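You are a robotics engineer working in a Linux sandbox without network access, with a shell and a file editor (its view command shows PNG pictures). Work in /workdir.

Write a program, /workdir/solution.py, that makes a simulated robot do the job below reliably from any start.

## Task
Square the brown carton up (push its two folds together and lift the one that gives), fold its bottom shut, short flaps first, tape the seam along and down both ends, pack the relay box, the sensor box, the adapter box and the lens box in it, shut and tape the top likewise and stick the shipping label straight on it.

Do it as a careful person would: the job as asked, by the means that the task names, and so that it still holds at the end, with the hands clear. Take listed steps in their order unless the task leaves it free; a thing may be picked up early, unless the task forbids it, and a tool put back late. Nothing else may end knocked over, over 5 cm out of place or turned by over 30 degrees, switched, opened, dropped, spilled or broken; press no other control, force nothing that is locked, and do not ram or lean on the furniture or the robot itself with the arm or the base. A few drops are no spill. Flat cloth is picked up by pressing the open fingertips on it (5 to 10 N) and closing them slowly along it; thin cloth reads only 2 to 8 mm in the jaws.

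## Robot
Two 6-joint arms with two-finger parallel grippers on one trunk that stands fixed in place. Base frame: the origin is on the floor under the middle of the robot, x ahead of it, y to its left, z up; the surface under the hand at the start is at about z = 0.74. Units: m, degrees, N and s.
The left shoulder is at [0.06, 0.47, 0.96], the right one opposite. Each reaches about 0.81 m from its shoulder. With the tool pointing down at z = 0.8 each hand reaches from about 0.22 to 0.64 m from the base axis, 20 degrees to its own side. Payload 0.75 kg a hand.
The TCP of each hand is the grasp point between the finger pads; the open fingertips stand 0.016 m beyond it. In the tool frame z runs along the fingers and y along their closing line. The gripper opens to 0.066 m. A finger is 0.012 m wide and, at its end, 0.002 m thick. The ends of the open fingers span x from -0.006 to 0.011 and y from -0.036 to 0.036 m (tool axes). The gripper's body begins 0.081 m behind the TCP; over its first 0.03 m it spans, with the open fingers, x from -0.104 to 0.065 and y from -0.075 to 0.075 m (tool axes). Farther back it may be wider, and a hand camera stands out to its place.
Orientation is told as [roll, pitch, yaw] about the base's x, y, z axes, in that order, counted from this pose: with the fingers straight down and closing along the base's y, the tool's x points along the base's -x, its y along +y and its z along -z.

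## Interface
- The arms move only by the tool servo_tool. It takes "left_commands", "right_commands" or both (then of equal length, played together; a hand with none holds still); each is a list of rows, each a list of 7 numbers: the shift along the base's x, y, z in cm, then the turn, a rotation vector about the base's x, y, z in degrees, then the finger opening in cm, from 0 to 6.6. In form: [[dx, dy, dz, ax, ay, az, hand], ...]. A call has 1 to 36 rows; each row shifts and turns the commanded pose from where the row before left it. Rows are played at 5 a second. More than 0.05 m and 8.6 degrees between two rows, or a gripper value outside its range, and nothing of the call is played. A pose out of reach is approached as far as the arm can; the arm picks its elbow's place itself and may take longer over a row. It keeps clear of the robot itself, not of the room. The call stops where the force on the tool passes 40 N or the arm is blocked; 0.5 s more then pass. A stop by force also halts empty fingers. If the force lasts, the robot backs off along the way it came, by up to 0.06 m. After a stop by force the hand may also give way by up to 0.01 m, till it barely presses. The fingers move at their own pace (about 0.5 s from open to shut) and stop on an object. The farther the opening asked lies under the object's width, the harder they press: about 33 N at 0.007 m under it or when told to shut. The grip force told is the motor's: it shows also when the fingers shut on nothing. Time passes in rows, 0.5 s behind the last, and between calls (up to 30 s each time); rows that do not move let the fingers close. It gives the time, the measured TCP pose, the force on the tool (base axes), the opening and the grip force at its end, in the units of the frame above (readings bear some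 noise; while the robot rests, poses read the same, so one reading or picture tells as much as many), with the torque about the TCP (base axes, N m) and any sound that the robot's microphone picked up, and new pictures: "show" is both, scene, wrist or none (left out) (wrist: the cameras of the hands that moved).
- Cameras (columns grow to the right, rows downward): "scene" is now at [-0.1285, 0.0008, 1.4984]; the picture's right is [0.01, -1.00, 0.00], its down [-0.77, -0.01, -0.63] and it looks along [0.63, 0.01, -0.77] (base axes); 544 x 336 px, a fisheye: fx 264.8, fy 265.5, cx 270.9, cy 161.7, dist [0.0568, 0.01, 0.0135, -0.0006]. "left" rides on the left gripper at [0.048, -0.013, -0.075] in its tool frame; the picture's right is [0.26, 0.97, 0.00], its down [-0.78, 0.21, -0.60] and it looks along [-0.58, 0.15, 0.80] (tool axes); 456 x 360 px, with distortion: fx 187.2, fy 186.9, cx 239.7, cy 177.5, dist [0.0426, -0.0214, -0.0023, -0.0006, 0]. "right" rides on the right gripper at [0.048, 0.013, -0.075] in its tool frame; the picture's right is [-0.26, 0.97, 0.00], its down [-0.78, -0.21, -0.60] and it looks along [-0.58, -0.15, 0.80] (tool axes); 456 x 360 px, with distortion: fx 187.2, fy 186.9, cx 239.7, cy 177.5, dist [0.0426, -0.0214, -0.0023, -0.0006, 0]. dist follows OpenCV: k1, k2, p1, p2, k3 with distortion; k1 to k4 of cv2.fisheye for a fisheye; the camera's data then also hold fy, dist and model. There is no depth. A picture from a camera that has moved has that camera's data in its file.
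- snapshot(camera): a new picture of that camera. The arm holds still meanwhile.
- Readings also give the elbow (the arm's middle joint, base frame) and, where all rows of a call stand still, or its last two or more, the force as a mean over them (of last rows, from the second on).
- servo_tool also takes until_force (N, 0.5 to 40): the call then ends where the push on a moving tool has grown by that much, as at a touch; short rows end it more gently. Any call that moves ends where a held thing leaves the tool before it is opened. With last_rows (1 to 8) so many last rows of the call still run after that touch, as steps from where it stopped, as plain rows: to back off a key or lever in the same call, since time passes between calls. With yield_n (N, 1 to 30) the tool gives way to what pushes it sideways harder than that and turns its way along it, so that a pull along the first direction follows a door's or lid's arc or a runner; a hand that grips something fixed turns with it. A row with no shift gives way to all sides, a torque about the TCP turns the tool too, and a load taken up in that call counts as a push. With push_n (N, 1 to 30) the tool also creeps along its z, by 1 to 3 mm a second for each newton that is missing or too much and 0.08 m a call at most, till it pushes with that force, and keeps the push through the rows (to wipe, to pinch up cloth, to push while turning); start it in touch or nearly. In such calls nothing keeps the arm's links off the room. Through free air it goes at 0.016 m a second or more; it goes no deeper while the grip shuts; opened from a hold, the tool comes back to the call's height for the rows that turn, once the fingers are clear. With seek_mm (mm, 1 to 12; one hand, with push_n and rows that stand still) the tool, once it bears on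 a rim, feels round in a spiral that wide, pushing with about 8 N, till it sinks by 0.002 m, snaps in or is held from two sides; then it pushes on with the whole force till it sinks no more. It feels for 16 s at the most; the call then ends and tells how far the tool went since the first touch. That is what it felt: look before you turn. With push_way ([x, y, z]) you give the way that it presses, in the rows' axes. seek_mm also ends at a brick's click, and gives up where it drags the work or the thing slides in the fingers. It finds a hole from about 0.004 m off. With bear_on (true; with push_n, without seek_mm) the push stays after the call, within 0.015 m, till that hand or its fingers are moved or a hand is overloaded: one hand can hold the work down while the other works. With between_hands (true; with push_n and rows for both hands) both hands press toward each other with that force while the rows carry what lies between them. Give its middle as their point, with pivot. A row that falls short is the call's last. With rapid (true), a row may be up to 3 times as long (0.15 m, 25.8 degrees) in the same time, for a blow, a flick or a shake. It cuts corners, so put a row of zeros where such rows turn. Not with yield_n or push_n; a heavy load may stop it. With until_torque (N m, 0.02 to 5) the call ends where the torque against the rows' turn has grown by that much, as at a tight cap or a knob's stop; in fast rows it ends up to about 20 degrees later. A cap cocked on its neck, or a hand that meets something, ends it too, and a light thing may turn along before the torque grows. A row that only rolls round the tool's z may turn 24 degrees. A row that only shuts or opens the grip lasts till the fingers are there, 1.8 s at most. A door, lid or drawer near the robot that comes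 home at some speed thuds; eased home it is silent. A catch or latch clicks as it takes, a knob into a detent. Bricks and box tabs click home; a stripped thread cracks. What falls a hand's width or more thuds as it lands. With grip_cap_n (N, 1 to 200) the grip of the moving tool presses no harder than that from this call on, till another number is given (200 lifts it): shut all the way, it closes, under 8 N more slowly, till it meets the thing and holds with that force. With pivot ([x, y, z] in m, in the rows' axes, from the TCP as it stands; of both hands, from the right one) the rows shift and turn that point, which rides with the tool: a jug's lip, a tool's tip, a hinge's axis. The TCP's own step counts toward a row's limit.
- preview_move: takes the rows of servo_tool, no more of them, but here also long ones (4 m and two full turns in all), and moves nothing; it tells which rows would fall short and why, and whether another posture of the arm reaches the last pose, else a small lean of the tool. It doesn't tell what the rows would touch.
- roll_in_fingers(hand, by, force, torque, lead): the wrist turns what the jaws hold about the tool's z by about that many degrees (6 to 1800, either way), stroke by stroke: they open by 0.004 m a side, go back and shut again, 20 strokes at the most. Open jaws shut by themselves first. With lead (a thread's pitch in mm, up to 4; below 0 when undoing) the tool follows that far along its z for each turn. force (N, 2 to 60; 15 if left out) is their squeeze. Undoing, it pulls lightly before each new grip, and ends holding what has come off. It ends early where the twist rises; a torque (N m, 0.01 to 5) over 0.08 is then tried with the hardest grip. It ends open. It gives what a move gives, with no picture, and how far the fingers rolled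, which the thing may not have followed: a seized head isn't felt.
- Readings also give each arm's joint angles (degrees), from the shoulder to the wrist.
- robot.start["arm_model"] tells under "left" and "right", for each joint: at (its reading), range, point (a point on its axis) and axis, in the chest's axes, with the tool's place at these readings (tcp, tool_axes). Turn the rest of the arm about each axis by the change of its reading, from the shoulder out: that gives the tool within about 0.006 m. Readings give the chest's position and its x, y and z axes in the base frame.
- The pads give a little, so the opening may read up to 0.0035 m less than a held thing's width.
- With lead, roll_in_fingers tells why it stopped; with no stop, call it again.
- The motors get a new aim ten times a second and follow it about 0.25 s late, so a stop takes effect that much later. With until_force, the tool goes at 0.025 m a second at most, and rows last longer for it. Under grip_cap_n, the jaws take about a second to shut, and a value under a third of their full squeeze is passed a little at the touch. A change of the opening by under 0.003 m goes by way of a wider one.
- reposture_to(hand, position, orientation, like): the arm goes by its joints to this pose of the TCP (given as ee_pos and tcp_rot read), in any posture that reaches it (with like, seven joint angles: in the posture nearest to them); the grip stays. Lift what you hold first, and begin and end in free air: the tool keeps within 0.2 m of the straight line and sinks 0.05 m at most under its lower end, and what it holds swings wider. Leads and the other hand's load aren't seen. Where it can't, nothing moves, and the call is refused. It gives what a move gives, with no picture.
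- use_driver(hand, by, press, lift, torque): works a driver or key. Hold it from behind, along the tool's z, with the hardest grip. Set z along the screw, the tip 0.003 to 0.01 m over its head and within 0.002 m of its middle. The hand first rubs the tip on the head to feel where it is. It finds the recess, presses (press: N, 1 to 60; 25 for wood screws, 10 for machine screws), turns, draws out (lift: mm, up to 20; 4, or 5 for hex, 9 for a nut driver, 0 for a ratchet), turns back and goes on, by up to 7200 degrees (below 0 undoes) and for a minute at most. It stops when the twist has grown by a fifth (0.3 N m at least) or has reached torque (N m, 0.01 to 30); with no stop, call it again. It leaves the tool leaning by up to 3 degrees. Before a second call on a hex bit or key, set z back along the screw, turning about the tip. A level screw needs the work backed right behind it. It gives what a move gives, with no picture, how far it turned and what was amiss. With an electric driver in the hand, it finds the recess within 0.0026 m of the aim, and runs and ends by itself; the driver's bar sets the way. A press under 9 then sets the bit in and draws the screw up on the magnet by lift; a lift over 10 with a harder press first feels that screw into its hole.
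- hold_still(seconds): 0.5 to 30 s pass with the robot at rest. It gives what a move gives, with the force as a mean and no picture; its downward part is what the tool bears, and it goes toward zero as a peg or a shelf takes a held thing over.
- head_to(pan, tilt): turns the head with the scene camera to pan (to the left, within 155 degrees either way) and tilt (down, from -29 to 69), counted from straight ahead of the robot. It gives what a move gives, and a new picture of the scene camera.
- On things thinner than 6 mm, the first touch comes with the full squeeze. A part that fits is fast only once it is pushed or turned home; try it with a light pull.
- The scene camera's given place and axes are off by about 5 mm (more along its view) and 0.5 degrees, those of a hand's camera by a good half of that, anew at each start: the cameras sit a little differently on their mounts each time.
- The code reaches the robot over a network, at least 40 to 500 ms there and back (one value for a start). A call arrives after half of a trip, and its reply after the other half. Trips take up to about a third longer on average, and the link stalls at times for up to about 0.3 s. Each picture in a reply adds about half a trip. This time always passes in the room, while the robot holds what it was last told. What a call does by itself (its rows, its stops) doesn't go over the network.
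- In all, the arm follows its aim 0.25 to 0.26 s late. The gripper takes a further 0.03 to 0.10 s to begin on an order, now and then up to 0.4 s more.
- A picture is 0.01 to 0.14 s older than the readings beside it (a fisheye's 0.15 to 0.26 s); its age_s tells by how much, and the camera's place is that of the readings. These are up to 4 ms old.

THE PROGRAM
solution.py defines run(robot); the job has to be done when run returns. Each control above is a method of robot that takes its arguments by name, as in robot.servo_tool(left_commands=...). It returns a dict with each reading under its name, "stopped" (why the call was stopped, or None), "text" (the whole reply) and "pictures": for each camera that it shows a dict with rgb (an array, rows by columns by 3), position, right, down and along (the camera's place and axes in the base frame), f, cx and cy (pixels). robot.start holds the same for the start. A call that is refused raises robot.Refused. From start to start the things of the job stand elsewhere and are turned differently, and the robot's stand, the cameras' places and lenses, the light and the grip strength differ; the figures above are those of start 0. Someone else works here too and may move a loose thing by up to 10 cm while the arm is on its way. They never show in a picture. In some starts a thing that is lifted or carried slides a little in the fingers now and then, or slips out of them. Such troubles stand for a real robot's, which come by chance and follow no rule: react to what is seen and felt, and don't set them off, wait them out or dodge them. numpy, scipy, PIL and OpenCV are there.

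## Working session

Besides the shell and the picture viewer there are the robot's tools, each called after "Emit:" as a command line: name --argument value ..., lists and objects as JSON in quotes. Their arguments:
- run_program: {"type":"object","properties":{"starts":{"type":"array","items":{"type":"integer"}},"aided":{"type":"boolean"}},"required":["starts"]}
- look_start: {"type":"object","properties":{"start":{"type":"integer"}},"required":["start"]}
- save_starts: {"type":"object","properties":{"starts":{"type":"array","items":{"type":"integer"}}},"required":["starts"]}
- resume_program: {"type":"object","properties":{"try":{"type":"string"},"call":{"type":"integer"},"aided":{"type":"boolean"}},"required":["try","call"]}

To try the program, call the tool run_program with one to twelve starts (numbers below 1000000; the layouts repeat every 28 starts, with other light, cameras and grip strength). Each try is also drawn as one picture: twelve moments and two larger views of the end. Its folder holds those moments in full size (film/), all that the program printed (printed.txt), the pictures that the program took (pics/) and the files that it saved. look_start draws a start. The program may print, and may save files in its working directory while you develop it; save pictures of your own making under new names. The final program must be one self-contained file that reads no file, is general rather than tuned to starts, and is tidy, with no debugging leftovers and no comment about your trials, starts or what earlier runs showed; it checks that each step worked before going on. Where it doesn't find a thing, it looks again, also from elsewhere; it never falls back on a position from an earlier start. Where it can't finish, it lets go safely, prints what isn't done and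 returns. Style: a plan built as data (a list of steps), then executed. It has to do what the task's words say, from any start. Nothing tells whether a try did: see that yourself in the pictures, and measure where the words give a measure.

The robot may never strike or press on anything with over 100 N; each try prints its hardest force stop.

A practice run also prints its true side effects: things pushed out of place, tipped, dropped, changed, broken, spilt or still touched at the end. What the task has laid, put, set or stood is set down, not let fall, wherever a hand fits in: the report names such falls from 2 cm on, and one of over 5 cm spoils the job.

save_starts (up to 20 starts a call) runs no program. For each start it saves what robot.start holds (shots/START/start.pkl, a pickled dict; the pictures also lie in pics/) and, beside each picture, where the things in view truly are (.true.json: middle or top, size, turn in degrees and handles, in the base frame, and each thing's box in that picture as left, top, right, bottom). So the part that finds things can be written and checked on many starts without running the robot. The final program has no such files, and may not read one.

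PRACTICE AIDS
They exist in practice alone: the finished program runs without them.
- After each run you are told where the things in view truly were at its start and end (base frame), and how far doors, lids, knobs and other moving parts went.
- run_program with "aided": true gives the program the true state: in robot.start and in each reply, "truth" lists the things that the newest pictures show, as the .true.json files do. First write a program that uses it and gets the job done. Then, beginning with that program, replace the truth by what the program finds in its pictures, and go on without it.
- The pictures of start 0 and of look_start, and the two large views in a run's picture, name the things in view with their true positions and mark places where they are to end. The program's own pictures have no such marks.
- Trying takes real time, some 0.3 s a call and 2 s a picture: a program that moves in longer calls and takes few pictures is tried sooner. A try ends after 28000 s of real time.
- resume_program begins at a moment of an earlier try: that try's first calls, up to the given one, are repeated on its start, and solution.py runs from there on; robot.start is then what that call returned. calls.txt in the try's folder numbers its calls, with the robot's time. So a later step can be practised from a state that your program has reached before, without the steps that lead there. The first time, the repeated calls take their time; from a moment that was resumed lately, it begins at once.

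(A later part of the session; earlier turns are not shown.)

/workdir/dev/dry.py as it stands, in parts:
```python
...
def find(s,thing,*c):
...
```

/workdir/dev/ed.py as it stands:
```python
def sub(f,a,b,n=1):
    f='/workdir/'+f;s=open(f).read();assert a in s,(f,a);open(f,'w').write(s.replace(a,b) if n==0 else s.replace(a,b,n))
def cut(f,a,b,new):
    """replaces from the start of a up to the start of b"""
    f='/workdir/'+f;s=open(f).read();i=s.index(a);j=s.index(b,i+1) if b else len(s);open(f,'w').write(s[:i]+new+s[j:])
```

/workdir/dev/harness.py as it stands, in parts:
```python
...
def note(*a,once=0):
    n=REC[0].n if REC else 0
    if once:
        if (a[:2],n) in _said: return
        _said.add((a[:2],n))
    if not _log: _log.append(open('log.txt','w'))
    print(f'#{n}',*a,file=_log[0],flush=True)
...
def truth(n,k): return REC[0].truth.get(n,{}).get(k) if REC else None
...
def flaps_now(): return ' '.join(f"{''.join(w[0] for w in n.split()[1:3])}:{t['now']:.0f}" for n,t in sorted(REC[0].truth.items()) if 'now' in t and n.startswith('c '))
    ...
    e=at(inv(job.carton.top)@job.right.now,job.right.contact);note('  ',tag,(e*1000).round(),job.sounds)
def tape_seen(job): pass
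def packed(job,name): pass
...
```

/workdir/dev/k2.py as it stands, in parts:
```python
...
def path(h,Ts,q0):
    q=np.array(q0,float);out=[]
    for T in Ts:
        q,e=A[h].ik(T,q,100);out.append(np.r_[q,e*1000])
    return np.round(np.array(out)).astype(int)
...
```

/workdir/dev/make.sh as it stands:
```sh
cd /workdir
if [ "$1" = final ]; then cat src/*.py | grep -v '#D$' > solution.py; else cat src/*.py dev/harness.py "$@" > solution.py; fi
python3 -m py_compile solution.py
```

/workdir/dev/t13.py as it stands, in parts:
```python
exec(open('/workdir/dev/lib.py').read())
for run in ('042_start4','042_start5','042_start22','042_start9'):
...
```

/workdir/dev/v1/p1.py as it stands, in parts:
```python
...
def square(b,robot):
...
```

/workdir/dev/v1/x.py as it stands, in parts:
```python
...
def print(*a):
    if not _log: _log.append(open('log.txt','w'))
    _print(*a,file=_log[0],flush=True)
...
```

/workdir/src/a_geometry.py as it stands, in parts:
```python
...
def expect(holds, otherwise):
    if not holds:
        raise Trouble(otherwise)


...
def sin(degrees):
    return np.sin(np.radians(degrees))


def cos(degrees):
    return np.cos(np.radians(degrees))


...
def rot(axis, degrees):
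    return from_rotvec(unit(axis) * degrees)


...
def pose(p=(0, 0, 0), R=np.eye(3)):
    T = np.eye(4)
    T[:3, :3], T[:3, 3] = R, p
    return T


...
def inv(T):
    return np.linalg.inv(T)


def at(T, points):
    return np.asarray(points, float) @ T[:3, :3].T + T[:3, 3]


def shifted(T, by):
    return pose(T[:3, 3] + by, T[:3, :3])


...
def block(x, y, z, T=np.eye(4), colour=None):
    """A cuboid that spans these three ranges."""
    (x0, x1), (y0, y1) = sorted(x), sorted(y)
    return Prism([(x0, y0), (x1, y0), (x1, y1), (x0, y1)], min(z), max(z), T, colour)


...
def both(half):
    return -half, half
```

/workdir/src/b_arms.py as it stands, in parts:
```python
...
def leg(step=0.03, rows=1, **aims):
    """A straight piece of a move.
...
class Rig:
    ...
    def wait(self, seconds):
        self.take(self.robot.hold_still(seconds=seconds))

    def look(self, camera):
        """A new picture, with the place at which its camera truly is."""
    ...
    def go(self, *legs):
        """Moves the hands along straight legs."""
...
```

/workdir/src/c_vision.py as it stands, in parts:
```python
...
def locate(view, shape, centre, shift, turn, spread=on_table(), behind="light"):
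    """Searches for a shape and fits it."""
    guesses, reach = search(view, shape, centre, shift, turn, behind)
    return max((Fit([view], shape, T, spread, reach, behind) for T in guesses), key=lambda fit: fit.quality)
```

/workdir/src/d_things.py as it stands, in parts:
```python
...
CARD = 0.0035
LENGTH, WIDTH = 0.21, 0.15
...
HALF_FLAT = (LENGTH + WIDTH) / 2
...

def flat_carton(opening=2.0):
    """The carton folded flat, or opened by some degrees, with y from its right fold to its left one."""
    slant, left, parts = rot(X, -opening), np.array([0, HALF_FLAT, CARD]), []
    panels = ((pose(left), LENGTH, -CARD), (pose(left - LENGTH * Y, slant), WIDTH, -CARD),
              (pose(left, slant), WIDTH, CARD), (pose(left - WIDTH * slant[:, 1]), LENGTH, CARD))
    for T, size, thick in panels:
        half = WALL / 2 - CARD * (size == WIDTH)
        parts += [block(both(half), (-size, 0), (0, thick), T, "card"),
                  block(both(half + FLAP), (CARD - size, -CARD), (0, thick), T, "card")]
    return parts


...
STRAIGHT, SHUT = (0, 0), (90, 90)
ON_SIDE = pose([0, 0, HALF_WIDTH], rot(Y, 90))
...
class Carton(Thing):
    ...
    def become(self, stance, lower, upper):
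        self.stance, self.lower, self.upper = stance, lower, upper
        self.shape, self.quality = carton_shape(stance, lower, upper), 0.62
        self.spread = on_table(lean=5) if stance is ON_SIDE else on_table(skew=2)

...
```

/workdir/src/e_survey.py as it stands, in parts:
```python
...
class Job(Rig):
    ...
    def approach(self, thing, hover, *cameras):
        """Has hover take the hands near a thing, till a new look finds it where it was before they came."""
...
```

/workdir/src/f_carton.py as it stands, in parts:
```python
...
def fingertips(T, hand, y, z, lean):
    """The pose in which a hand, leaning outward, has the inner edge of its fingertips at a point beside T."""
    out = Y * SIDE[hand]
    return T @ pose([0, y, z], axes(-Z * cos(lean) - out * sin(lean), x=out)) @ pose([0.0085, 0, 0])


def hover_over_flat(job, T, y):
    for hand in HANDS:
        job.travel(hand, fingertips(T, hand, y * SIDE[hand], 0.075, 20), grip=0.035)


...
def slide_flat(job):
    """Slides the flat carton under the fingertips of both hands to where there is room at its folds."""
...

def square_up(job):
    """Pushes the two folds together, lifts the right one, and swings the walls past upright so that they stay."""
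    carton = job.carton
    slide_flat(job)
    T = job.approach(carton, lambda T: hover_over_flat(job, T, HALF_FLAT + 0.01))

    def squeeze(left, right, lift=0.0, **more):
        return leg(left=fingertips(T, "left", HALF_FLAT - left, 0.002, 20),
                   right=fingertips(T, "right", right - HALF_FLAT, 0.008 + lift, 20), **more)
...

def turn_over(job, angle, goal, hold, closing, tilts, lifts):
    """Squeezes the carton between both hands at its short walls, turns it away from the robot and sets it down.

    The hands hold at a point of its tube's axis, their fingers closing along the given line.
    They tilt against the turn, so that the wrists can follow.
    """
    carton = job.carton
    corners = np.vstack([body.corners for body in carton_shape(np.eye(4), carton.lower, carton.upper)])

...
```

```bash
cd /workdir; cat > /tmp/e.py <<'EOF'
import sys; sys.path.insert(0,'/workdir/dev')
from ed import *
cut('src/f_carton.py','def square_up(job):','def turn_over(','''def at_folds(T, angle, leans, force=0, gap=0.0, up=0.0, slid=0.0, radius=WIDTH, step=0.008, rows=1):
    """A leg that takes the fingertips to the two folds of the carton, opened by an angle and slid to the right."""
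    left, right = (0.017 * sin(lean) - 0.001 + up for lean in leans)
    if angle > 2:
        right = CARD + radius * sin(angle)
    return leg(step, rows, left=fingertips(T, "left", HALF_FLAT + gap - slid, left, leans[0]),
               right=fingertips(T, "right", HALF_FLAT - LENGTH - slid - radius * cos(angle) - gap, right, leans[1]),
               left_push=-force * T[:3, 1] - 2 * Z * (force > 0),
               right_push=force * T[:3, 1] - 2 * Z * (force > 0 and angle <= 2))


def opening_seen(job, T, angle):
    """How far the carton has opened, where the right fold was lifted as for this angle."""
    view, counts = job.look("scene"), {}
    for opening, lifted in ((2, 0), (2, 1), (angle / 2, 1), (angle, 1)):
        tilt = lifted * (angle - opening) * WIDTH / (LENGTH + WIDTH)
        frame = pose(HALF_FLAT * Y, rot(X, -tilt)) @ pose(-HALF_FLAT * Y)
        counts[opening, lifted] = locate(view, flat_carton(opening, frame), T, 0.012, 3).count
    note("opening", counts, truth("c left wall", "now"))  #D
    return max(counts, key=counts.get)[0]


def open_flat(job, lean, force):
    """Pushes the two folds together and lifts the right one. Gives the carton's pose if it gave, else lowers it again.

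    The lean of the right hand sets the height at which its fingertips, resting on the table, meet the fold.
    """
    slide_flat(job)
    T, leans = job.approach(job.carton, lambda T: hover_over_flat(job, T, HALF_FLAT + 0.01)), (12, lean)
    try:
        job.go(at_folds(T, 2, leans, gap=0.012, up=0.03, step=0.03), at_folds(T, 2, leans, gap=0.01, step=0.012),
               at_folds(T, 2, leans, gap=0.003, rows=2), at_folds(T, 2, leans, force, rows=4))
        grips(job, T)  #D
        job.go(at_folds(T, 6, leans, force, step=0.004), at_folds(T, 11, leans, force, radius=0.149, step=0.004),
               at_folds(T, 22, (16, 24), 0.7 * force, radius=0.149))
        grips(job, T)  #D
        if opening_seen(job, T, 22) == 22:
            return T
        job.go(at_folds(T, 3, leans, force / 2))
    except Trouble as trouble:
        print(f"The folds could not be pushed together: {trouble}.")
    job.go(at_folds(T, 2, leans, gap=0.008, up=0.002, rows=2), at_folds(T, 2, leans, gap=0.012, up=0.06, step=0.03))
    job.find(job.carton)
    return None


def square_up(job):
    """Opens the flat carton and swings its walls past upright, so that they stay square."""
    for lean, force in ((31, 13), (34, 14), (28, 15), (32, 11), (36, 15), (30, 17), (33, 13)):
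        T = open_flat(job, lean, force)
        if T is not None:
            break
    expect(T is not None, "the fold does not give")

    def fold(angle, radius):
        return fingertips(T, "right", HALF_FLAT - LENGTH - 0.08 - radius * cos(angle), CARD + radius * sin(angle), 10)

    job.go(*[at_folds(T, angle, leans, force, slid=slid, radius=radius) for angle, leans, force, slid, radius in (
        (30, (20, 20), 6, 0, 0.148), (40, (25, 20), 4, 0.02, 0.148), (50, (30, 18), 3, 0.04, 0.148),
        (60, (35, 15), 2, 0.06, 0.149), (70, (40, 12), 2, 0.08, 0.149), (80, (45, 10), 2, 0.08, 0.148),
        (83, (45, 10), 1, 0.08, 0.14))])
    left = job.left.goal
    job.go(leg(left=shifted(left, T[:3, :3] @ [0, 0.06, 0.06])), leg(left=shifted(left, T[:3, :3] @ [0, 0.13, 0.2])))
    job.look("scene"); note("  83:", flaps_now())  #D
    job.go(*[leg(0.008, right=fold(angle, 0.142)) for angle in (90, 100, 110, 120, 130, 134)])
    job.wait(10)
    job.go(*[leg(0.015, right=fold(angle, 0.146)) for angle in (130, 120, 110, 100, 90)], leg(right=fold(90, 0.2)))
    job.carton.T = T @ pose([0, -0.005, 0])
    job.carton.become(ON_SIDE, STRAIGHT, STRAIGHT)
    job.find(job.carton)


''')
sub('src/d_things.py','def flat_carton(opening=2.0):','def flat_carton(opening=2.0, frame=np.eye(4)):')
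sub('src/d_things.py','''block(both(half), (-size, 0), (0, thick), T, "card")''','''block(both(half), (-size, 0), (0, thick), frame @ T, "card")''')
sub('src/d_things.py','''(CARD - size, -CARD), (0, thick), T, "card")''','''(CARD - size, -CARD), (0, thick), frame @ T, "card")''')
sub('dev/harness.py','def tape_seen','''def grips(job,T): note('  grips',*[str((at(inv(T)@a.now,[-.0085,0,0])*1000).round(1))+'F%.0f'%np.linalg.norm(job.readings[h+'_wrist_force']) for h,a in job.arms.items()])
def tape_seen''')
EOF
python3 /tmp/e.py; sh dev/make.sh; cat dev/dry.py | head -50; python3 dev/dry.py 22 2>&1 | tail -20
```

```text
"""dry run of solution.py with a perfect robot and no vision"""
import os,sys,pickle,json,numpy as np
os.makedirs('/tmp/dry',exist_ok=True);os.chdir('/tmp/dry')
G={};exec(compile(open('/workdir/solution.py').read(),'/workdir/solution.py','exec'),G);globals().update(G)
ST=(sys.argv[1:] or [22])[0]
RIG=[];_i=Rig.__init__
def init(s,r): RIG.append(s);_i(s,r)
Rig.__init__=init
TR={}
for c in('scene','left','right'):
    for t in json.load(open(f'/workdir/shots/{ST}/pics/000_{c}.true.json'))['things']: TR.setdefault(t['name'],t)
def find(s,thing,*c):
    if thing not in s.things:
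        t=TR.get({'tape gun':'red tape gun','label':'shipping label','carton':'brown carton'}.get(thing.name,thing.name))
        if t:
            T=level(*t['centre'][:2],t['yaw']+90*(thing.name in('label','carton')),thing.T[2,3])
            thing.T=T@pose({'carton':[0,-.075,0],'tape gun':[.1415,-.0495,0]}.get(thing.name,[0,0,0]))
        s.things.append(thing)
    elif thing.name=='carton' and thing.stance is None and len(s.things)>1: thing.T=room_for_squaring(s)
    return thing.T
Job.find=find;Job.approach=lambda s,t,h,*c:(h(t.T),t.T)[1]
G['adjust']=lambda *a:1
G['expect']=lambda ok,w: ok or ('reach' in w and note('EXPECT',w))
G['check_gun']=lambda job:0
class FF:
    def __init__(s,v,sh,T,*a,**k): s.T=T;s.quality=1;s.count=1
G['Fit']=G['locate']=FF
Rig.heard=lambda s,w:True
class Fake:
    Refused=KeyError
    def __init__(s): s.start=pickle.load(open('/workdir/shots/%s/start.pkl'%ST,'rb'));s.t=0
    def __getattr__(s,name):
        def call(**kw):
            s.t+=.8+.2*len(kw.get('left_commands') or kw.get('right_commands') or [])+kw.get('seconds',0)
            r=dict(stopped=None,text='',pictures=s.start['pictures'],clock=s.t)
            for h,A in RIG[0].arms.items():
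                q=A.aim-A.offset;T=A.fk(q)@pose(-TIP)
                r[h+'_ee_pos']=T[:3,3];r[h+'_tcp_rot']=Rotation.from_matrix(T[:3,:3]@DOWN).as_euler('xyz',degrees=True);r[h+'_joint angles']=np.insert(q,2,0);r[h+'_finger_gap']=A.grip
            return r
        return call
Rig.look=lambda s,c:None
try: G['run'](Fake())
finally: print(''.join(l for l in open('log.txt') if not any(k in l for k in(' wall ',' press ',' middle '))))
Traceback (most recent call last):
  File "/workdir/dev/dry.py", line 42, in <module>
    try: G['run'](Fake())
         ~~~~~~~~^^^^^^^^
  File "/workdir/solution.py", line 1624, in run
    def run(robot): _run(Rec(robot));note('END t=%.0f'%REC[0].clock,time.strftime('%X'))
                    ~~~~^^^^^^^^^^^^
  File "/workdir/solution.py", line 1571, in run
    step(job, *arguments)
    ~~~~^^^^^^^^^^^^^^^^^
  File "/workdir/solution.py", line 1008, in square_up
    job.go(*[at_folds(T, angle, leans, force, slid=slid, radius=radius) for angle, leans, force, slid, radius in (
             ~~~~~~~~^^^^^^^^^^^^^^^^^^^^^^^^^^^^^^^^^^^^^^^^^^^^^^^^^^
  File "/workdir/solution.py", line 956, in at_folds
    return leg(step, rows, left=fingertips(T, "left", HALF_FLAT + gap - slid, left, leans[0]),
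                                ~~~~~~~~~~^^^^^^^^^^^^^^^^^^^^^^^^^^^^^^^^^^^^^^^^^^^^^^^^^^^
  File "/workdir/solution.py", line 909, in fingertips
    return T @ pose([0, y, z], axes(-Z * cos(lean) - out * sin(lean), x=out)) @ pose([0.0085, 0, 0])
           ~~^~~~~~~~~~~~~~~~~~~~~~~~~~~~~~~~~~~~~~~~~~~~~~~~~~~~~~~~~~~~~~~~
ValueError: matmul: Input operand 0 does not have enough dimensions (has 0, gufunc core with signature (n?,k),(k,m?)->(n?,m?) requires 1)
```

```bash
cd /workdir; sed -i "s/^G\['check_gun'\]=lambda job:0/G['check_gun']=lambda job:0;G['opening_seen']=lambda j,T,a:a/" dev/dry.py; python3 dev/dry.py 22 2>&1 | cut -c1-150 | tail -60
```

```text
The carton is packed, taped and labelled.
#0 == calibrate the arms and cameras t=0 15:51:13
#4 route left 0 -15 0.006 [0.068 0.028]
#20 == find the things t=81 15:51:14
#20 == square the carton up t=81 15:51:14
#23   grips [ -0.  180.    2.5]F1 [  -0.  -179.9    7.8]F1
#24   grips [  0.  180.    3.7]F1 [  -0.  -168.2   59.3]F1
#26   83: 
#29 == stand it bottom up t=118 15:51:14
#30 route right 0 -15 0.007 [0.042 0.029]
#34 == fold the short bottom flaps t=133 15:51:14
#34 route left 0 -15 0.003 [0.047 0.023]
#35 route right 0 -15 0.003 [0.047 0.023]
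#39 == fold the long bottom flaps t=153 15:51:14
#39 route left 8 -15 0.011 [0.043 0.059]
#50 == tape the bottom seam from one end t=192 15:51:15
#64 == turn the carton a quarter round t=235 15:51:15
#65 route right 8 0 0.003 [0.034 0.025]
#68 == turn it another quarter t=250 15:51:15
#69 route right 8 0 0.003 [0.023 0.025]
#72 == tape the bottom seam from the other end t=265 15:51:15
#73 route right 0 -15 0.003 [0.023 0.058]
#84 == put the tape gun down t=296 15:51:15
#89 == turn the carton upright t=314 15:51:15
#95 == spread the long top flaps t=337 15:51:15
#95 route left 0 -15 0.011 [0.048 0.052]
#96 route right 0 -15 0.014 [0.048 0.036]
#101 == pack the relay box t=358 15:51:16
#104 route left 8 0 0.005 [0.081 0.027]
#107 == pack the sensor box t=375 15:51:16
#107 route left 0 -30 0.004 [0.054 0.048]
#110 route left 8 0 0.006 [0.094 0.028]
#113 == draw the lens box near t=396 15:51:16
#113 route left 0 -15 0.002 [0.05  0.066]
#116 == pack the adapter box t=413 15:51:16
#116 route left 0 -15 0.014 [0.05  0.036]
#121 route left 8 0 0.003 [0.081 0.025]
#124 == pack the lens box t=445 15:51:16
#124 route left 0 -30 0.01 [0.047 0.047]
#130 == fold the short top flaps t=464 15:51:16
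#130 route left 0 -15 0.003 [0.065 0.023]
#135 == fold the long top flaps t=484 15:51:16
#135 route left 0 -15 0.007 [0.043 0.05 ]
#146 == tape the top seam from one end t=523 15:51:17
#154 IK right 0.0 [ 27. -16. 131.  36.  20.   3.]
#160 == turn the carton a quarter round t=566 15:51:17
#161 route right 8 0 0.003 [0.034 0.025]
#164 == turn it another quarter t=581 15:51:17
#165 route right 8 0 0.003 [0.023 0.025]
#168 == tape the top seam from the other end t=597 15:51:17
#169 route right 0 -15 0.003 [0.023 0.058]
#180 == put the tape gun back t=628 15:51:17
#185 == make room for the label t=646 15:51:17
#188 == take the label t=656 15:51:17
#190 == stick the label on t=664 15:51:17
#193 label (326.0 59.7 896.0 y102.0) 1 twist 0.0 None None
#199 label on (-0.0 -0.0 0.0 y0.0) 1
#199 == clear the hands t=694 15:51:17
#200 END t=695 15:51:17
```

Emit:
run_program --starts '[22,0,1,4,9,13]' --aided true

```text
start 22: the program ran to its end; ended at 110 s after 56 calls; force stops 1, the hardest at 40 N; side effects: ship carton right is still touched; ship carton back is still touched; ship carton left is still touched; picture: runs/044_start22/film.png
truly, at the start (base frame, m): brown carton middle [0.41, 0.03, 0.742], turned -90.0 degrees; relay box middle [0.47, 0.22, 0.755], turned 3.0 degrees; brown carton inside top [0.365, 0.03, 0.818], turned -90.0 degrees; sensor box middle [0.335, 0.22, 0.756], turned -2.0 degrees; adapter box middle [0.605, 0.08, 0.757], turned -86.0 degrees; lens box middle [0.595, 0.21, 0.762], turned -5.0 degrees; shipping label middle [0.635, -0.115, 0.815], turned -90.0 degrees; brown carton back bottom flap middle [0.321, -0.12, 0.751], turned to 0.0 degrees (shut 90.0, open 0.0); brown carton back wall middle [0.41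, -0.12, 0.751], turned to 178.0 degrees (shut 90.0, open 0.0); brown carton front bottom flap middle [0.321, 0.03, 0.742], turned to 0.0 degrees (shut 90.0, open 0.0); brown carton left bottom flap middle [0.325, 0.06, 0.748], turned to 0.0 degrees (shut 90.0, open 0.0); brown carton back top flap middle [0.499, -0.12, 0.751], turned to 0.0 degrees (shut 90.0, open 0.0); brown carton left wall middle [0.41, 0.06, 0.748], turned to 2.0 degrees (shut 90.0, open 0.0); brown carton front top flap middle [0.499, 0.03, 0.742], turned to 0.0 degrees (shut 90.0, open 0.0); brown carton left top flap middle [0.495, 0.06, 0.748], turned to 0.0 degrees (shut 90.0, open 0.0); red tape gun middle [0.459, -0.313, 0.769], turned 5.0 degrees
truly, at the end (base frame, m): relay box middle [0.47, 0.22, 0.755], turned 3.0 degrees; brown carton inside top [0.354, 0.003, 0.822], turned -91.0 degrees; sensor box middle [0.335, 0.22, 0.756], turned -2.0 degrees; adapter box middle [0.605, 0.08, 0.757], turned -86.0 degrees; lens box middle [0.595, 0.21, 0.762], turned -5.0 degrees; shipping label middle [0.635, -0.115, 0.815], turned -90.0 degrees; brown carton left wall middle [0.399, 0.048, 0.795], turned to 37.8 degrees (shut 90.0, open 0.0); brown carton right wall middle [0.397, -0.164, 0.796], turned to 37.8 degrees (shut 90.0, open 0.0); brown carton left top flap middle [0.484, 0.048, 0.796], turned to 0.0 degrees (shut 90.0, open 0.0); brown carton back wall middle [0.397, -0.116, 0.844], turned to 142.2 degrees (shut 90.0, open 0.0); brown carton left bottom flap middle [0.314, 0.049, 0.794], turned to 0.0 degrees (shut 90.0, open 0.0); brown carton right top flap middle [0.482, -0.165, 0.797], turned to -0.0 degrees (shut 90.0, open 0.0); brown carton right bottom flap middle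 [0.312, -0.163, 0.795], turned to 0.0 degrees (shut 90.0, open 0.0); brown carton back top flap middle [0.486, -0.117, 0.846], turned to 0.0 degrees (shut 90.0, open 0.0); brown carton back bottom flap middle [0.308, -0.115, 0.843], turned to 0.0 degrees (shut 90.0, open 0.0); brown carton front top flap middle [0.489, 0.0, 0.748], turned to 0.1 degrees (shut 90.0, open 0.0)
truly, parts that move: brown carton back bottom flap turns from 90 (shut) to 0 (open) degrees: 0 at the start, 0 to 0 on the way, 0 at the end; brown carton back wall turns from 90 (shut) to 0 (open) degrees: 178 at the start, 142.2 to 178 on the way, 142.2 at the end; brown carton front bottom flap turns from 90 (shut) to 0 (open) degrees: 0 at the start, 0 to 0.1 on the way, 0.1 at the end; brown carton left bottom flap turns from 90 (shut) to 0 (open) degrees: 0 at the start, 0 to 0 on the way, 0 at the end; brown carton back top flap turns from 90 (shut) to 0 (open) degrees: 0 at the start, 0 to 0 on the way, 0 at the end; brown carton left wall turns from 90 (shut) to 0 (open) degrees: 2 at the start, 2 to 37.8 on the way, 37.8 at the end; brown carton front top flap turns from 90 (shut) to 0 (open) degrees: 0 at the start, 0 to 0.1 on the way, 0.1 at the end; brown carton left top flap turns from 90 (shut) to 0 (open) degrees: 0 at the start, 0 to 0 on the way, 0 at the end
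Stopped: a move was stopped (stopped in row 9 (left hand): the force on the tool passed its limit at 40 N (the readings are from after the stop); the commanded pose is now the measured one). Not done: square the carton up; stand it bottom up; fold the short bottom flaps; fold the long bottom flaps; tape the bottom seam from one end; turn the carton a quarter round; turn it another quarter; tape the bottom seam from the other end; put the tape gun down; turn the carton upright; spread the long top flaps; pack the relay box; pack the sensor box; draw the lens box near; pack the adapter box; pack the lens box; fold the short top flaps; fold the long top flaps; tape the top seam from one end; turn the carton a quarter round; turn it another quarter; tape the top seam from the other end; put the tape gun back; make room for the label; take the label; stick the label on; clear the hands.

start 0: the program ran to its end; ended at 359 s after 155 calls; force stops 0; side effects: ship gun is still touched; picture: runs/044_start0/film.png
truly, at the start (base frame, m): brown carton middle [0.381, 0.029, 0.742], turned -77.0 degrees; relay box middle [0.463, 0.218, 0.755], turned 30.0 degrees; brown carton inside top [0.338, 0.019, 0.818], turned -77.0 degrees; sensor box middle [0.338, 0.2, 0.756], turned 4.0 degrees; adapter box middle [0.638, 0.064, 0.757], turned -84.0 degrees; lens box middle [0.594, 0.232, 0.762], turned -28.0 degrees; shipping label middle [0.624, -0.143, 0.815], turned -77.0 degrees; brown carton back bottom flap middle [0.327, -0.137, 0.751], turned to 0.0 degrees (shut 90.0, open 0.0); brown carton back wall middle [0.414, -0.118, 0.751], turned to 178.0 degrees (shut 90.0, open 0.0); brown carton front bottom flap middle [0.294, 0.009, 0.742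], turned to 0.0 degrees (shut 90.0, open 0.0); brown carton left bottom flap middle [0.292, 0.04, 0.748], turned to 0.0 degrees (shut 90.0, open 0.0); brown carton back top flap middle [0.5, -0.098, 0.751], turned to 0.0 degrees (shut 90.0, open 0.0); brown carton left wall middle [0.375, 0.058, 0.748], turned to 2.0 degrees (shut 90.0, open 0.0); brown carton front top flap middle [0.468, 0.048, 0.742], turned to 0.0 degrees (shut 90.0, open 0.0); red tape gun middle [0.429, -0.308, 0.769], turned 6.0 degrees; brown carton left top flap middle [0.458, 0.076, 0.748], turned to 0.0 degrees (shut 90.0, open 0.0)
truly, at the end (base frame, m): brown carton middle [0.426, -0.145, 0.866], turned 17.0 degrees; relay box middle [0.463, 0.218, 0.755], turned 30.0 degrees; brown carton inside top [0.404, -0.071, 0.911], turned 17.0 degrees; sensor box middle [0.338, 0.2, 0.756], turned 4.0 degrees; adapter box middle [0.638, 0.064, 0.757], turned -84.0 degrees; lens box middle [0.594, 0.232, 0.762], turned -28.0 degrees; shipping label middle [0.624, -0.143, 0.815], turned -77.0 degrees; red tape gun middle [0.46, -0.259, 1.098], turned 113.0 degrees; brown carton back bottom flap middle [0.387, -0.036, 0.917], turned to 90.3 degrees (shut 90.0, open 0.0); brown carton left bottom flap middle [0.335, -0.09, 0.913], turned to 90.0 degrees (shut 90.0, open 0.0); brown carton back wall middle [0.376, 0.0, 0.866], turned to 87.6 degrees (shut 90.0, open 0.0); brown carton left wall middle [0.299, -0.103, 0.866], turned to 92.4 degrees (shut 90.0, open 0.0); brown carton front bottom flap middle [0.415, -0.108, 0.917], turned to 90.3 degrees (shut 90.0, open 0.0); brown carton back top flap middle [0.376, 0.001, 0.778], turned to -1.3 degrees (shut 90.0, open 0.0); brown carton left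 top flap middle [0.299, -0.103, 0.782], turned to 0.0 degrees (shut 90.0, open 0.0); brown carton right wall middle [0.503, -0.041, 0.866], turned to 92.4 degrees (shut 90.0, open 0.0)
truly, parts that move: brown carton back bottom flap turns from 90 (shut) to 0 (open) degrees: 0 at the start, -0.2 to 90.3 on the way, 90.3 at the end; brown carton back wall turns from 90 (shut) to 0 (open) degrees: 178 at the start, 45 to 178 on the way, 87.6 at the end; brown carton front bottom flap turns from 90 (shut) to 0 (open) degrees: 0 at the start, -1.1 to 90.3 on the way, 90.3 at the end; brown carton left bottom flap turns from 90 (shut) to 0 (open) degrees: 0 at the start, -0.1 to 136.4 on the way, 90 at the end; brown carton back top flap turns from 90 (shut) to 0 (open) degrees: 0 at the start, -1.3 to 1.9 on the way, -1.3 at the end; brown carton left wall turns from 90 (shut) to 0 (open) degrees: 2 at the start, 2 to 135 on the way, 92.4 at the end; brown carton front top flap turns from 90 (shut) to 0 (open) degrees: 0 at the start, 0 to 1.9 on the way, 1.5 at the end; brown carton left top flap turns from 90 (shut) to 0 (open) degrees: 0 at the start, 0 to 0 on the way, 0 at the end
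Stopped: the carton is not to be seen as it should be. Not done: turn it another quarter; tape the bottom seam from the other end; put the tape gun down; turn the carton upright; spread the long top flaps; pack the relay box; pack the sensor box; draw the lens box near; pack the adapter box; pack the lens box; fold the short top flaps; fold the long top flaps; tape the top seam from one end; turn the carton a quarter round; turn it another quarter; tape the top seam from the other end; put the tape gun back; make room for the label; take the label; stick the label on; clear the hands.

start 1: the program ran to its end; ended at 245 s after 135 calls; force stops 1, the hardest at 40 N; side effects: none; picture: runs/044_start1/film.png
truly, at the start (base frame, m): brown carton middle [0.417, 0.009, 0.742], turned -88.0 degrees; relay box middle [0.459, 0.214, 0.755], turned 2.0 degrees; brown carton inside top [0.373, 0.007, 0.818], turned -88.0 degrees; sensor box middle [0.342, 0.193, 0.756], turned -12.0 degrees; adapter box middle [0.65, 0.117, 0.757], turned -81.0 degrees; lens box middle [0.608, 0.206, 0.762], turned -7.0 degrees; shipping label middle [0.631, -0.11, 0.815], turned -80.0 degrees; brown carton back bottom flap middle [0.333, -0.144, 0.751], turned to 0.0 degrees (shut 90.0, open 0.0); brown carton back wall middle [0.422, -0.141, 0.751], turned to 178.0 degrees (shut 90.0, open 0.0); brown carton front bottom flap middle [0.328, 0.006, 0.742], turned to 0.0 degrees (shut 90.0, open 0.0); brown carton left bottom flap middle [0.331, 0.036, 0.748], turned to 0.0 degrees (shut 90.0, open 0.0); brown carton left wall middle [0.416, 0.039, 0.748], turned to 2.0 degrees (shut 90.0, open 0.0); brown carton back top flap middle [0.511, -0.138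, 0.751], turned to 0.0 degrees (shut 90.0, open 0.0); brown carton front top flap middle [0.506, 0.012, 0.742], turned to 0.0 degrees (shut 90.0, open 0.0); brown carton left top flap middle [0.501, 0.042, 0.748], turned to 0.0 degrees (shut 90.0, open 0.0); red tape gun middle [0.416, -0.311, 0.769], turned 4.0 degrees
truly, at the end (base frame, m): brown carton middle [0.406, 0.005, 0.742], turned -99.0 degrees; relay box middle [0.459, 0.214, 0.755], turned 2.0 degrees; brown carton inside top [0.362, 0.012, 0.818], turned -99.0 degrees; sensor box middle [0.342, 0.193, 0.756], turned -12.0 degrees; adapter box middle [0.65, 0.117, 0.757], turned -81.0 degrees; lens box middle [0.608, 0.206, 0.762], turned -7.0 degrees; shipping label middle [0.631, -0.11, 0.815], turned -80.0 degrees; brown carton right wall middle [0.377, -0.173, 0.744], turned to 2.0 degrees (shut 90.0, open 0.0); red tape gun middle [0.428, -0.322, 0.769], turned -4.0 degrees; brown carton left wall middle [0.411, 0.035, 0.748], turned to 2.0 degrees (shut 90.0, open 0.0); brown carton back wall middle [0.382, -0.143, 0.751], turned to 178.0 degrees (shut 90.0, open 0.0); brown carton right top flap middle [0.461, -0.186, 0.745], turned to 0.2 degrees (shut 90.0, open 0.0); brown carton right bottom flap middle [0.293, -0.159, 0.744], turned to 0.0 degrees (shut 90.0, open 0.0); brown carton left top flap middle [0.495, 0.021, 0.748], turned to 0.0 degrees (shut 90.0, open 0.0); brown carton left bottom flap middle [0.327, 0.049, 0.748], turned to 0.0 degrees (shut 90.0, open 0.0); brown carton back top flap middle [0.47, -0.157, 0.751], turned to 0.0 degrees (shut 90.0, open 0.0)
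truly, parts that move: brown carton back bottom flap turns from 90 (shut) to 0 (open) degrees: 0 at the start, 0 to 0 on the way, 0 at the end; brown carton back wall turns from 90 (shut) to 0 (open) degrees: 178 at the start, 178 to 178 on the way, 178 at the end; brown carton front bottom flap turns from 90 (shut) to 0 (open) degrees: 0 at the start, 0 to 0.2 on the way, 0.2 at the end; brown carton left bottom flap turns from 90 (shut) to 0 (open) degrees: 0 at the start, 0 to 0 on the way, 0 at the end; brown carton left wall turns from 90 (shut) to 0 (open) degrees: 2 at the start, 2 to 2 on the way, 2 at the end; brown carton back top flap turns from 90 (shut) to 0 (open) degrees: 0 at the start, 0 to 0 on the way, 0 at the end; brown carton front top flap turns from 90 (shut) to 0 (open) degrees: 0 at the start, 0 to 0.1 on the way, 0.1 at the end; brown carton left top flap turns from 90 (shut) to 0 (open) degrees: 0 at the start, 0 to 0 on the way, 0 at the end
The folds could not be pushed together: a move was stopped (stopped in row 11 (right hand): the force on the tool passed its limit at 40 N (the readings are from after the stop); the commanded pose is now the measured one).
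Stopped: the fold does not give. Not done: square the carton up; stand it bottom up; fold the short bottom flaps; fold the long bottom flaps; tape the bottom seam from one end; turn the carton a quarter round; turn it another quarter; tape the bottom seam from the other end; put the tape gun down; turn the carton upright; spread the long top flaps; pack the relay box; pack the sensor box; draw the lens box near; pack the adapter box; pack the lens box; fold the short top flaps; fold the long top flaps; tape the top seam from one end; turn the carton a quarter round; turn it another quarter; tape the top seam from the other end; put the tape gun back; make room for the label; take the label; stick the label on; clear the hands.

start 4: the program ran to its end; ended at 120 s after 56 calls; force stops 1, the hardest at 40 N; side effects: ship carton right is still touched; ship carton back is still touched; ship carton left is still touched; picture: runs/044_start4/film.png
truly, at the start (base frame, m): brown carton middle [0.345, 0.023, 0.742], turned -81.0 degrees; relay box middle [0.482, 0.182, 0.755], turned 3.0 degrees; brown carton inside top [0.301, 0.016, 0.818], turned -81.0 degrees; sensor box middle [0.356, 0.232, 0.756], turned 0.0 degrees; adapter box middle [0.606, 0.094, 0.757], turned -72.0 degrees; lens box middle [0.643, 0.211, 0.762], turned 10.0 degrees; shipping label middle [0.659, -0.119, 0.815], turned -70.0 degrees; brown carton back wall middle [0.368, -0.125, 0.751], turned to 178.0 degrees (shut 90.0, open 0.0); brown carton back bottom flap middle [0.28, -0.139, 0.751], turned to 0.0 degrees (shut 90.0, open 0.0); brown carton left wall middle [0.341, 0.053, 0.748], turned to 2.0 degrees (shut 90.0, open 0.0); brown carton back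 top flap middle [0.456, -0.112, 0.751], turned to 0.0 degrees (shut 90.0, open 0.0); brown carton front bottom flap middle [0.257, 0.009, 0.742], turned to 0.0 degrees (shut 90.0, open 0.0); brown carton left bottom flap middle [0.257, 0.04, 0.748], turned to 0.0 degrees (shut 90.0, open 0.0); brown carton left top flap middle [0.425, 0.066, 0.748], turned to 0.0 degrees (shut 90.0, open 0.0); brown carton front top flap middle [0.433, 0.036, 0.742], turned to 0.0 degrees (shut 90.0, open 0.0); red tape gun middle [0.451, -0.302, 0.769], turned 9.0 degrees
truly, at the end (base frame, m): brown carton middle [0.383, 0.013, 0.746], turned -88.0 degrees; relay box middle [0.482, 0.182, 0.755], turned 3.0 degrees; brown carton inside top [0.338, 0.013, 0.823], turned -88.0 degrees; sensor box middle [0.356, 0.232, 0.756], turned 0.0 degrees; adapter box middle [0.606, 0.094, 0.757], turned -72.0 degrees; lens box middle [0.643, 0.211, 0.762], turned 10.0 degrees; shipping label middle [0.659, -0.119, 0.815], turned -70.0 degrees; brown carton left wall middle [0.381, 0.06, 0.794], turned to 37.0 degrees (shut 90.0, open 0.0); brown carton right wall middle [0.39, -0.152, 0.796], turned to 37.0 degrees (shut 90.0, open 0.0); brown carton left bottom flap middle [0.296, 0.057, 0.794], turned to 0.0 degrees (shut 90.0, open 0.0); brown carton back wall middle [0.387, -0.104, 0.843], turned to 143.0 degrees (shut 90.0, open 0.0); brown carton left top flap middle [0.466, 0.064, 0.795], turned to 0.0 degrees (shut 90.0, open 0.0); brown carton right bottom flap middle [0.305, -0.155, 0.795], turned to 0.0 degrees (shut 90.0, open 0.0); brown carton right top flap middle [0.474, -0.148, 0.796], turned to 0.0 degrees (shut 90.0, open 0.0); brown carton back bottom flap middle [0.299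, -0.108, 0.843], turned to 0.0 degrees (shut 90.0, open 0.0); brown carton back top flap middle [0.476, -0.101, 0.844], turned to 0.0 degrees (shut 90.0, open 0.0)
truly, parts that move: brown carton back wall turns from 90 (shut) to 0 (open) degrees: 178 at the start, 143 to 178 on the way, 143 at the end; brown carton back bottom flap turns from 90 (shut) to 0 (open) degrees: 0 at the start, 0 to 0 on the way, 0 at the end; brown carton left wall turns from 90 (shut) to 0 (open) degrees: 2 at the start, 2 to 37 on the way, 37 at the end; brown carton back top flap turns from 90 (shut) to 0 (open) degrees: 0 at the start, 0 to 0 on the way, 0 at the end; brown carton front bottom flap turns from 90 (shut) to 0 (open) degrees: 0 at the start, 0 to 0.3 on the way, 0.3 at the end; brown carton left bottom flap turns from 90 (shut) to 0 (open) degrees: 0 at the start, 0 to 0 on the way, 0 at the end; brown carton left top flap turns from 90 (shut) to 0 (open) degrees: 0 at the start, 0 to 0 on the way, 0 at the end; brown carton front top flap turns from 90 (shut) to 0 (open) degrees: 0 at the start, 0 to 0.1 on the way, 0.1 at the end
Stopped: a move was stopped (stopped in row 9 (left hand): the force on the tool passed its limit at 40 N (the readings are from after the stop); the commanded pose is now the measured one). Not done: square the carton up; stand it bottom up; fold the short bottom flaps; fold the long bottom flaps; tape the bottom seam from one end; turn the carton a quarter round; turn it another quarter; tape the bottom seam from the other end; put the tape gun down; turn the carton upright; spread the long top flaps; pack the relay box; pack the sensor box; draw the lens box near; pack the adapter box; pack the lens box; fold the short top flaps; fold the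 long top flaps; tape the top seam from one end; turn the carton a quarter round; turn it another quarter; tape the top seam from the other end; put the tape gun back; make room for the label; take the label; stick the label on; clear the hands.

start 9: the program ran to its end; ended at 134 s after 66 calls; force stops 1, the hardest at 40 N; side effects: ship carton right is still touched; ship carton back is still touched; ship carton left is still touched; picture: runs/044_start9/film.png
truly, at the start (base frame, m): brown carton middle [0.377, 0.022, 0.742], turned -77.0 degrees; relay box middle [0.49, 0.222, 0.755], turned 8.0 degrees; brown carton inside top [0.333, 0.011, 0.818], turned -77.0 degrees; sensor box middle [0.309, 0.203, 0.756], turned 8.0 degrees; adapter box middle [0.557, 0.122, 0.757], turned -63.0 degrees; lens box middle [0.652, 0.203, 0.762], turned 20.0 degrees; shipping label middle [0.619, -0.11, 0.815], turned -69.0 degrees; brown carton back bottom flap middle [0.325, -0.145, 0.751], turned to 0.0 degrees (shut 90.0, open 0.0); brown carton back wall middle [0.412, -0.124, 0.751], turned to 178.0 degrees (shut 90.0, open 0.0); brown carton front bottom flap middle [0.29, 0.001, 0.742], turned to 0.0 degrees (shut 90.0, open 0.0); brown carton left bottom flap middle [0.287, 0.031, 0.748], turned to 0.0 degrees (shut 90.0, open 0.0); brown carton left wall middle [0.37, 0.051, 0.748], turned to 2.0 degrees (shut 90.0, open 0.0); brown carton back top flap middle [0.498, -0.103, 0.751], turned to 0.0 degrees (shut 90.0, open 0.0); brown carton left top flap middle [0.452, 0.071, 0.748], turned to 0.0 degrees (shut 90.0, open 0.0); brown carton front top flap middle [0.463, 0.043, 0.742], turned to 0.0 degrees (shut 90.0, open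 0.0); red tape gun middle [0.501, -0.289, 0.769], turned 4.0 degrees
truly, at the end (base frame, m): brown carton middle [0.396, -0.001, 0.748], turned -89.0 degrees; relay box middle [0.49, 0.222, 0.755], turned 8.0 degrees; brown carton inside top [0.351, 0.001, 0.825], turned -89.0 degrees; sensor box middle [0.309, 0.203, 0.756], turned 8.0 degrees; adapter box middle [0.557, 0.122, 0.757], turned -63.0 degrees; lens box middle [0.652, 0.203, 0.762], turned 20.0 degrees; shipping label middle [0.619, -0.11, 0.815], turned -69.0 degrees; brown carton left wall middle [0.395, 0.051, 0.799], turned to 41.3 degrees (shut 90.0, open 0.0); brown carton right wall middle [0.399, -0.161, 0.803], turned to 41.3 degrees (shut 90.0, open 0.0); brown carton left bottom flap middle [0.31, 0.049, 0.799], turned to 0.0 degrees (shut 90.0, open 0.0); brown carton back wall middle [0.398, -0.11, 0.855], turned to 138.7 degrees (shut 90.0, open 0.0); brown carton left top flap middle [0.479, 0.053, 0.799], turned to 0.0 degrees (shut 90.0, open 0.0); brown carton right bottom flap middle [0.314, -0.163, 0.803], turned to 0.0 degrees (shut 90.0, open 0.0); brown carton right top flap middle [0.484, -0.159, 0.803], turned to -0.0 degrees (shut 90.0, open 0.0); brown carton back bottom flap middle [0.309, -0.111, 0.855], turned to 0.0 degrees (shut 90.0, open 0.0); brown carton front bottom flap middle [0.307, -0.002, 0.748], turned to 0.1 degrees (shut 90.0, open 0.0)
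truly, parts that move: brown carton back bottom flap turns from 90 (shut) to 0 (open) degrees: 0 at the start, 0 to 0 on the way, 0 at the end; brown carton back wall turns from 90 (shut) to 0 (open) degrees: 178 at the start, 138.5 to 178 on the way, 138.7 at the end; brown carton front bottom flap turns from 90 (shut) to 0 (open) degrees: 0 at the start, 0 to 0.1 on the way, 0.1 at the end; brown carton left bottom flap turns from 90 (shut) to 0 (open) degrees: 0 at the start, 0 to 0 on the way, 0 at the end; brown carton left wall turns from 90 (shut) to 0 (open) degrees: 2 at the start, 2 to 41.5 on the way, 41.3 at the end; brown carton back top flap turns from 90 (shut) to 0 (open) degrees: 0 at the start, 0 to 0 on the way, 0 at the end; brown carton left top flap turns from 90 (shut) to 0 (open) degrees: 0 at the start, 0 to 0 on the way, 0 at the end; brown carton front top flap turns from 90 (shut) to 0 (open) degrees: 0 at the start, 0 to 0.1 on the way, 0.1 at the end
Stopped: a move was stopped (stopped in row 11 (left hand): the force on the tool passed its limit at 40 N (the readings are from after the stop); the commanded pose is now the measured one). Not done: square the carton up; stand it bottom up; fold the short bottom flaps; fold the long bottom flaps; tape the bottom seam from one end; turn the carton a quarter round; turn it another quarter; tape the bottom seam from the other end; put the tape gun down; turn the carton upright; spread the long top flaps; pack the relay box; pack the sensor box; draw the lens box near; pack the adapter box; pack the lens box; fold the short top flaps; fold the long top flaps; tape the top seam from one end; turn the carton a quarter round; turn it another quarter; tape the top seam from the other end; put the tape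 gun back; make room for the label; take the label; stick the label on; clear the hands.

start 13: the program ran to its end; ended at 107 s after 48 calls; force stops 1, the hardest at 40 N; side effects: ship carton back is still touched; picture: runs/044_start13/film.png
truly, at the start (base frame, m): brown carton middle [0.393, -0.01, 0.742], turned -106.0 degrees; relay box middle [0.492, 0.216, 0.755], turned -7.0 degrees; brown carton inside top [0.35, 0.003, 0.818], turned -106.0 degrees; sensor box middle [0.348, 0.227, 0.756], turned 8.0 degrees; adapter box middle [0.62, 0.094, 0.757], turned -114.0 degrees; lens box middle [0.628, 0.215, 0.762], turned -10.0 degrees; shipping label middle [0.621, -0.07, 0.815], turned -104.0 degrees; brown carton back wall middle [0.351, -0.153, 0.751], turned to 178.0 degrees (shut 90.0, open 0.0); brown carton back bottom flap middle [0.266, -0.128, 0.751], turned to 0.0 degrees (shut 90.0, open 0.0); brown carton back top flap middle [0.436, -0.178, 0.751], turned to 0.0 degrees (shut 90.0, open 0.0); brown carton left bottom flap middle [0.32, 0.043, 0.748], turned to 0.0 degrees (shut 90.0, open 0.0); brown carton front bottom flap middle [0.308, 0.016, 0.742], turned to 0.0 degrees (shut 90.0, open 0.0); brown carton left wall middle [0.402, 0.019, 0.748], turned to 2.0 degrees (shut 90.0, open 0.0); brown carton front top flap middle [0.478, -0.035, 0.742], turned to 0.0 degrees (shut 90.0, open 0.0); brown carton left top flap middle [0.483, -0.005, 0.748], turned to 0.0 degrees (shut 90.0, open 0.0); red tape gun middle [0.468, -0.29, 0.769], turned 3.0 degrees
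truly, at the end (base frame, m): relay box middle [0.492, 0.216, 0.755], turned -7.0 degrees; brown carton inside top [0.351, 0.002, 0.822], turned -106.0 degrees; sensor box middle [0.348, 0.227, 0.756], turned 8.0 degrees; adapter box middle [0.62, 0.094, 0.757], turned -114.0 degrees; lens box middle [0.628, 0.215, 0.762], turned -10.0 degrees; shipping label middle [0.621, -0.07, 0.815], turned -104.0 degrees; brown carton left wall middle [0.403, 0.022, 0.753], turned to 2.0 degrees (shut 90.0, open 0.0); brown carton right wall middle [0.347, -0.181, 0.742], turned to 2.0 degrees (shut 90.0, open 0.0); brown carton back wall middle [0.355, -0.152, 0.749], turned to 178.0 degrees (shut 90.0, open 0.0); brown carton left bottom flap middle [0.321, 0.045, 0.753], turned to 0.0 degrees (shut 90.0, open 0.0); brown carton right top flap middle [0.428, -0.203, 0.744], turned to 3.3 degrees (shut 90.0, open 0.0); brown carton left top flap middle [0.485, -0.001, 0.753], turned to 0.0 degrees (shut 90.0, open 0.0); brown carton front bottom flap middle [0.31, 0.017, 0.745], turned to 0.1 degrees (shut 90.0, open 0.0); brown carton back top flap middle [0.44, -0.176, 0.752], turned to -3.1 degrees (shut 90.0, open 0.0); brown carton back bottom flap middle [0.269, -0.128, 0.749], turned to 0.0 degrees (shut 90.0, open 0.0); brown carton front top flap middle [0.481, -0.031, 0.746], turned to 0.1 degrees (shut 90.0, open 0.0)
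truly, parts that move: brown carton back wall turns from 90 (shut) to 0 (open) degrees: 178 at the start, 178 to 178 on the way, 178 at the end; brown carton back bottom flap turns from 90 (shut) to 0 (open) degrees: 0 at the start, 0 to 0 on the way, 0 at the end; brown carton back top flap turns from 90 (shut) to 0 (open) degrees: 0 at the start, -3.1 to 0 on the way, -3.1 at the end; brown carton left bottom flap turns from 90 (shut) to 0 (open) degrees: 0 at the start, 0 to 0 on the way, 0 at the end; brown carton front bottom flap turns from 90 (shut) to 0 (open) degrees: 0 at the start, 0 to 0.1 on the way, 0.1 at the end; brown carton left wall turns from 90 (shut) to 0 (open) degrees: 2 at the start, 2 to 2 on the way, 2 at the end; brown carton front top flap turns from 90 (shut) to 0 (open) degrees: 0 at the start, 0 to 0.1 on the way, 0.1 at the end; brown carton left top flap turns from 90 (shut) to 0 (open) degrees: 0 at the start, 0 to 0 on the way, 0 at the end
Stopped: a move was stopped (stopped in row 7 (right hand): the force on the tool passed its limit at 40 N (the readings are from after the stop); the commanded pose is now the measured one). Not done: square the carton up; stand it bottom up; fold the short bottom flaps; fold the long bottom flaps; tape the bottom seam from one end; turn the carton a quarter round; turn it another quarter; tape the bottom seam from the other end; put the tape gun down; turn the carton upright; spread the long top flaps; pack the relay box; pack the sensor box; draw the lens box near; pack the adapter box; pack the lens box; fold the short top flaps; fold the long top flaps; tape the top seam from one end; turn the carton a quarter round; turn it another quarter; tape the top seam from the other end; put the tape gun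 back; make room for the label; take the label; stick the label on; clear the hands.
```

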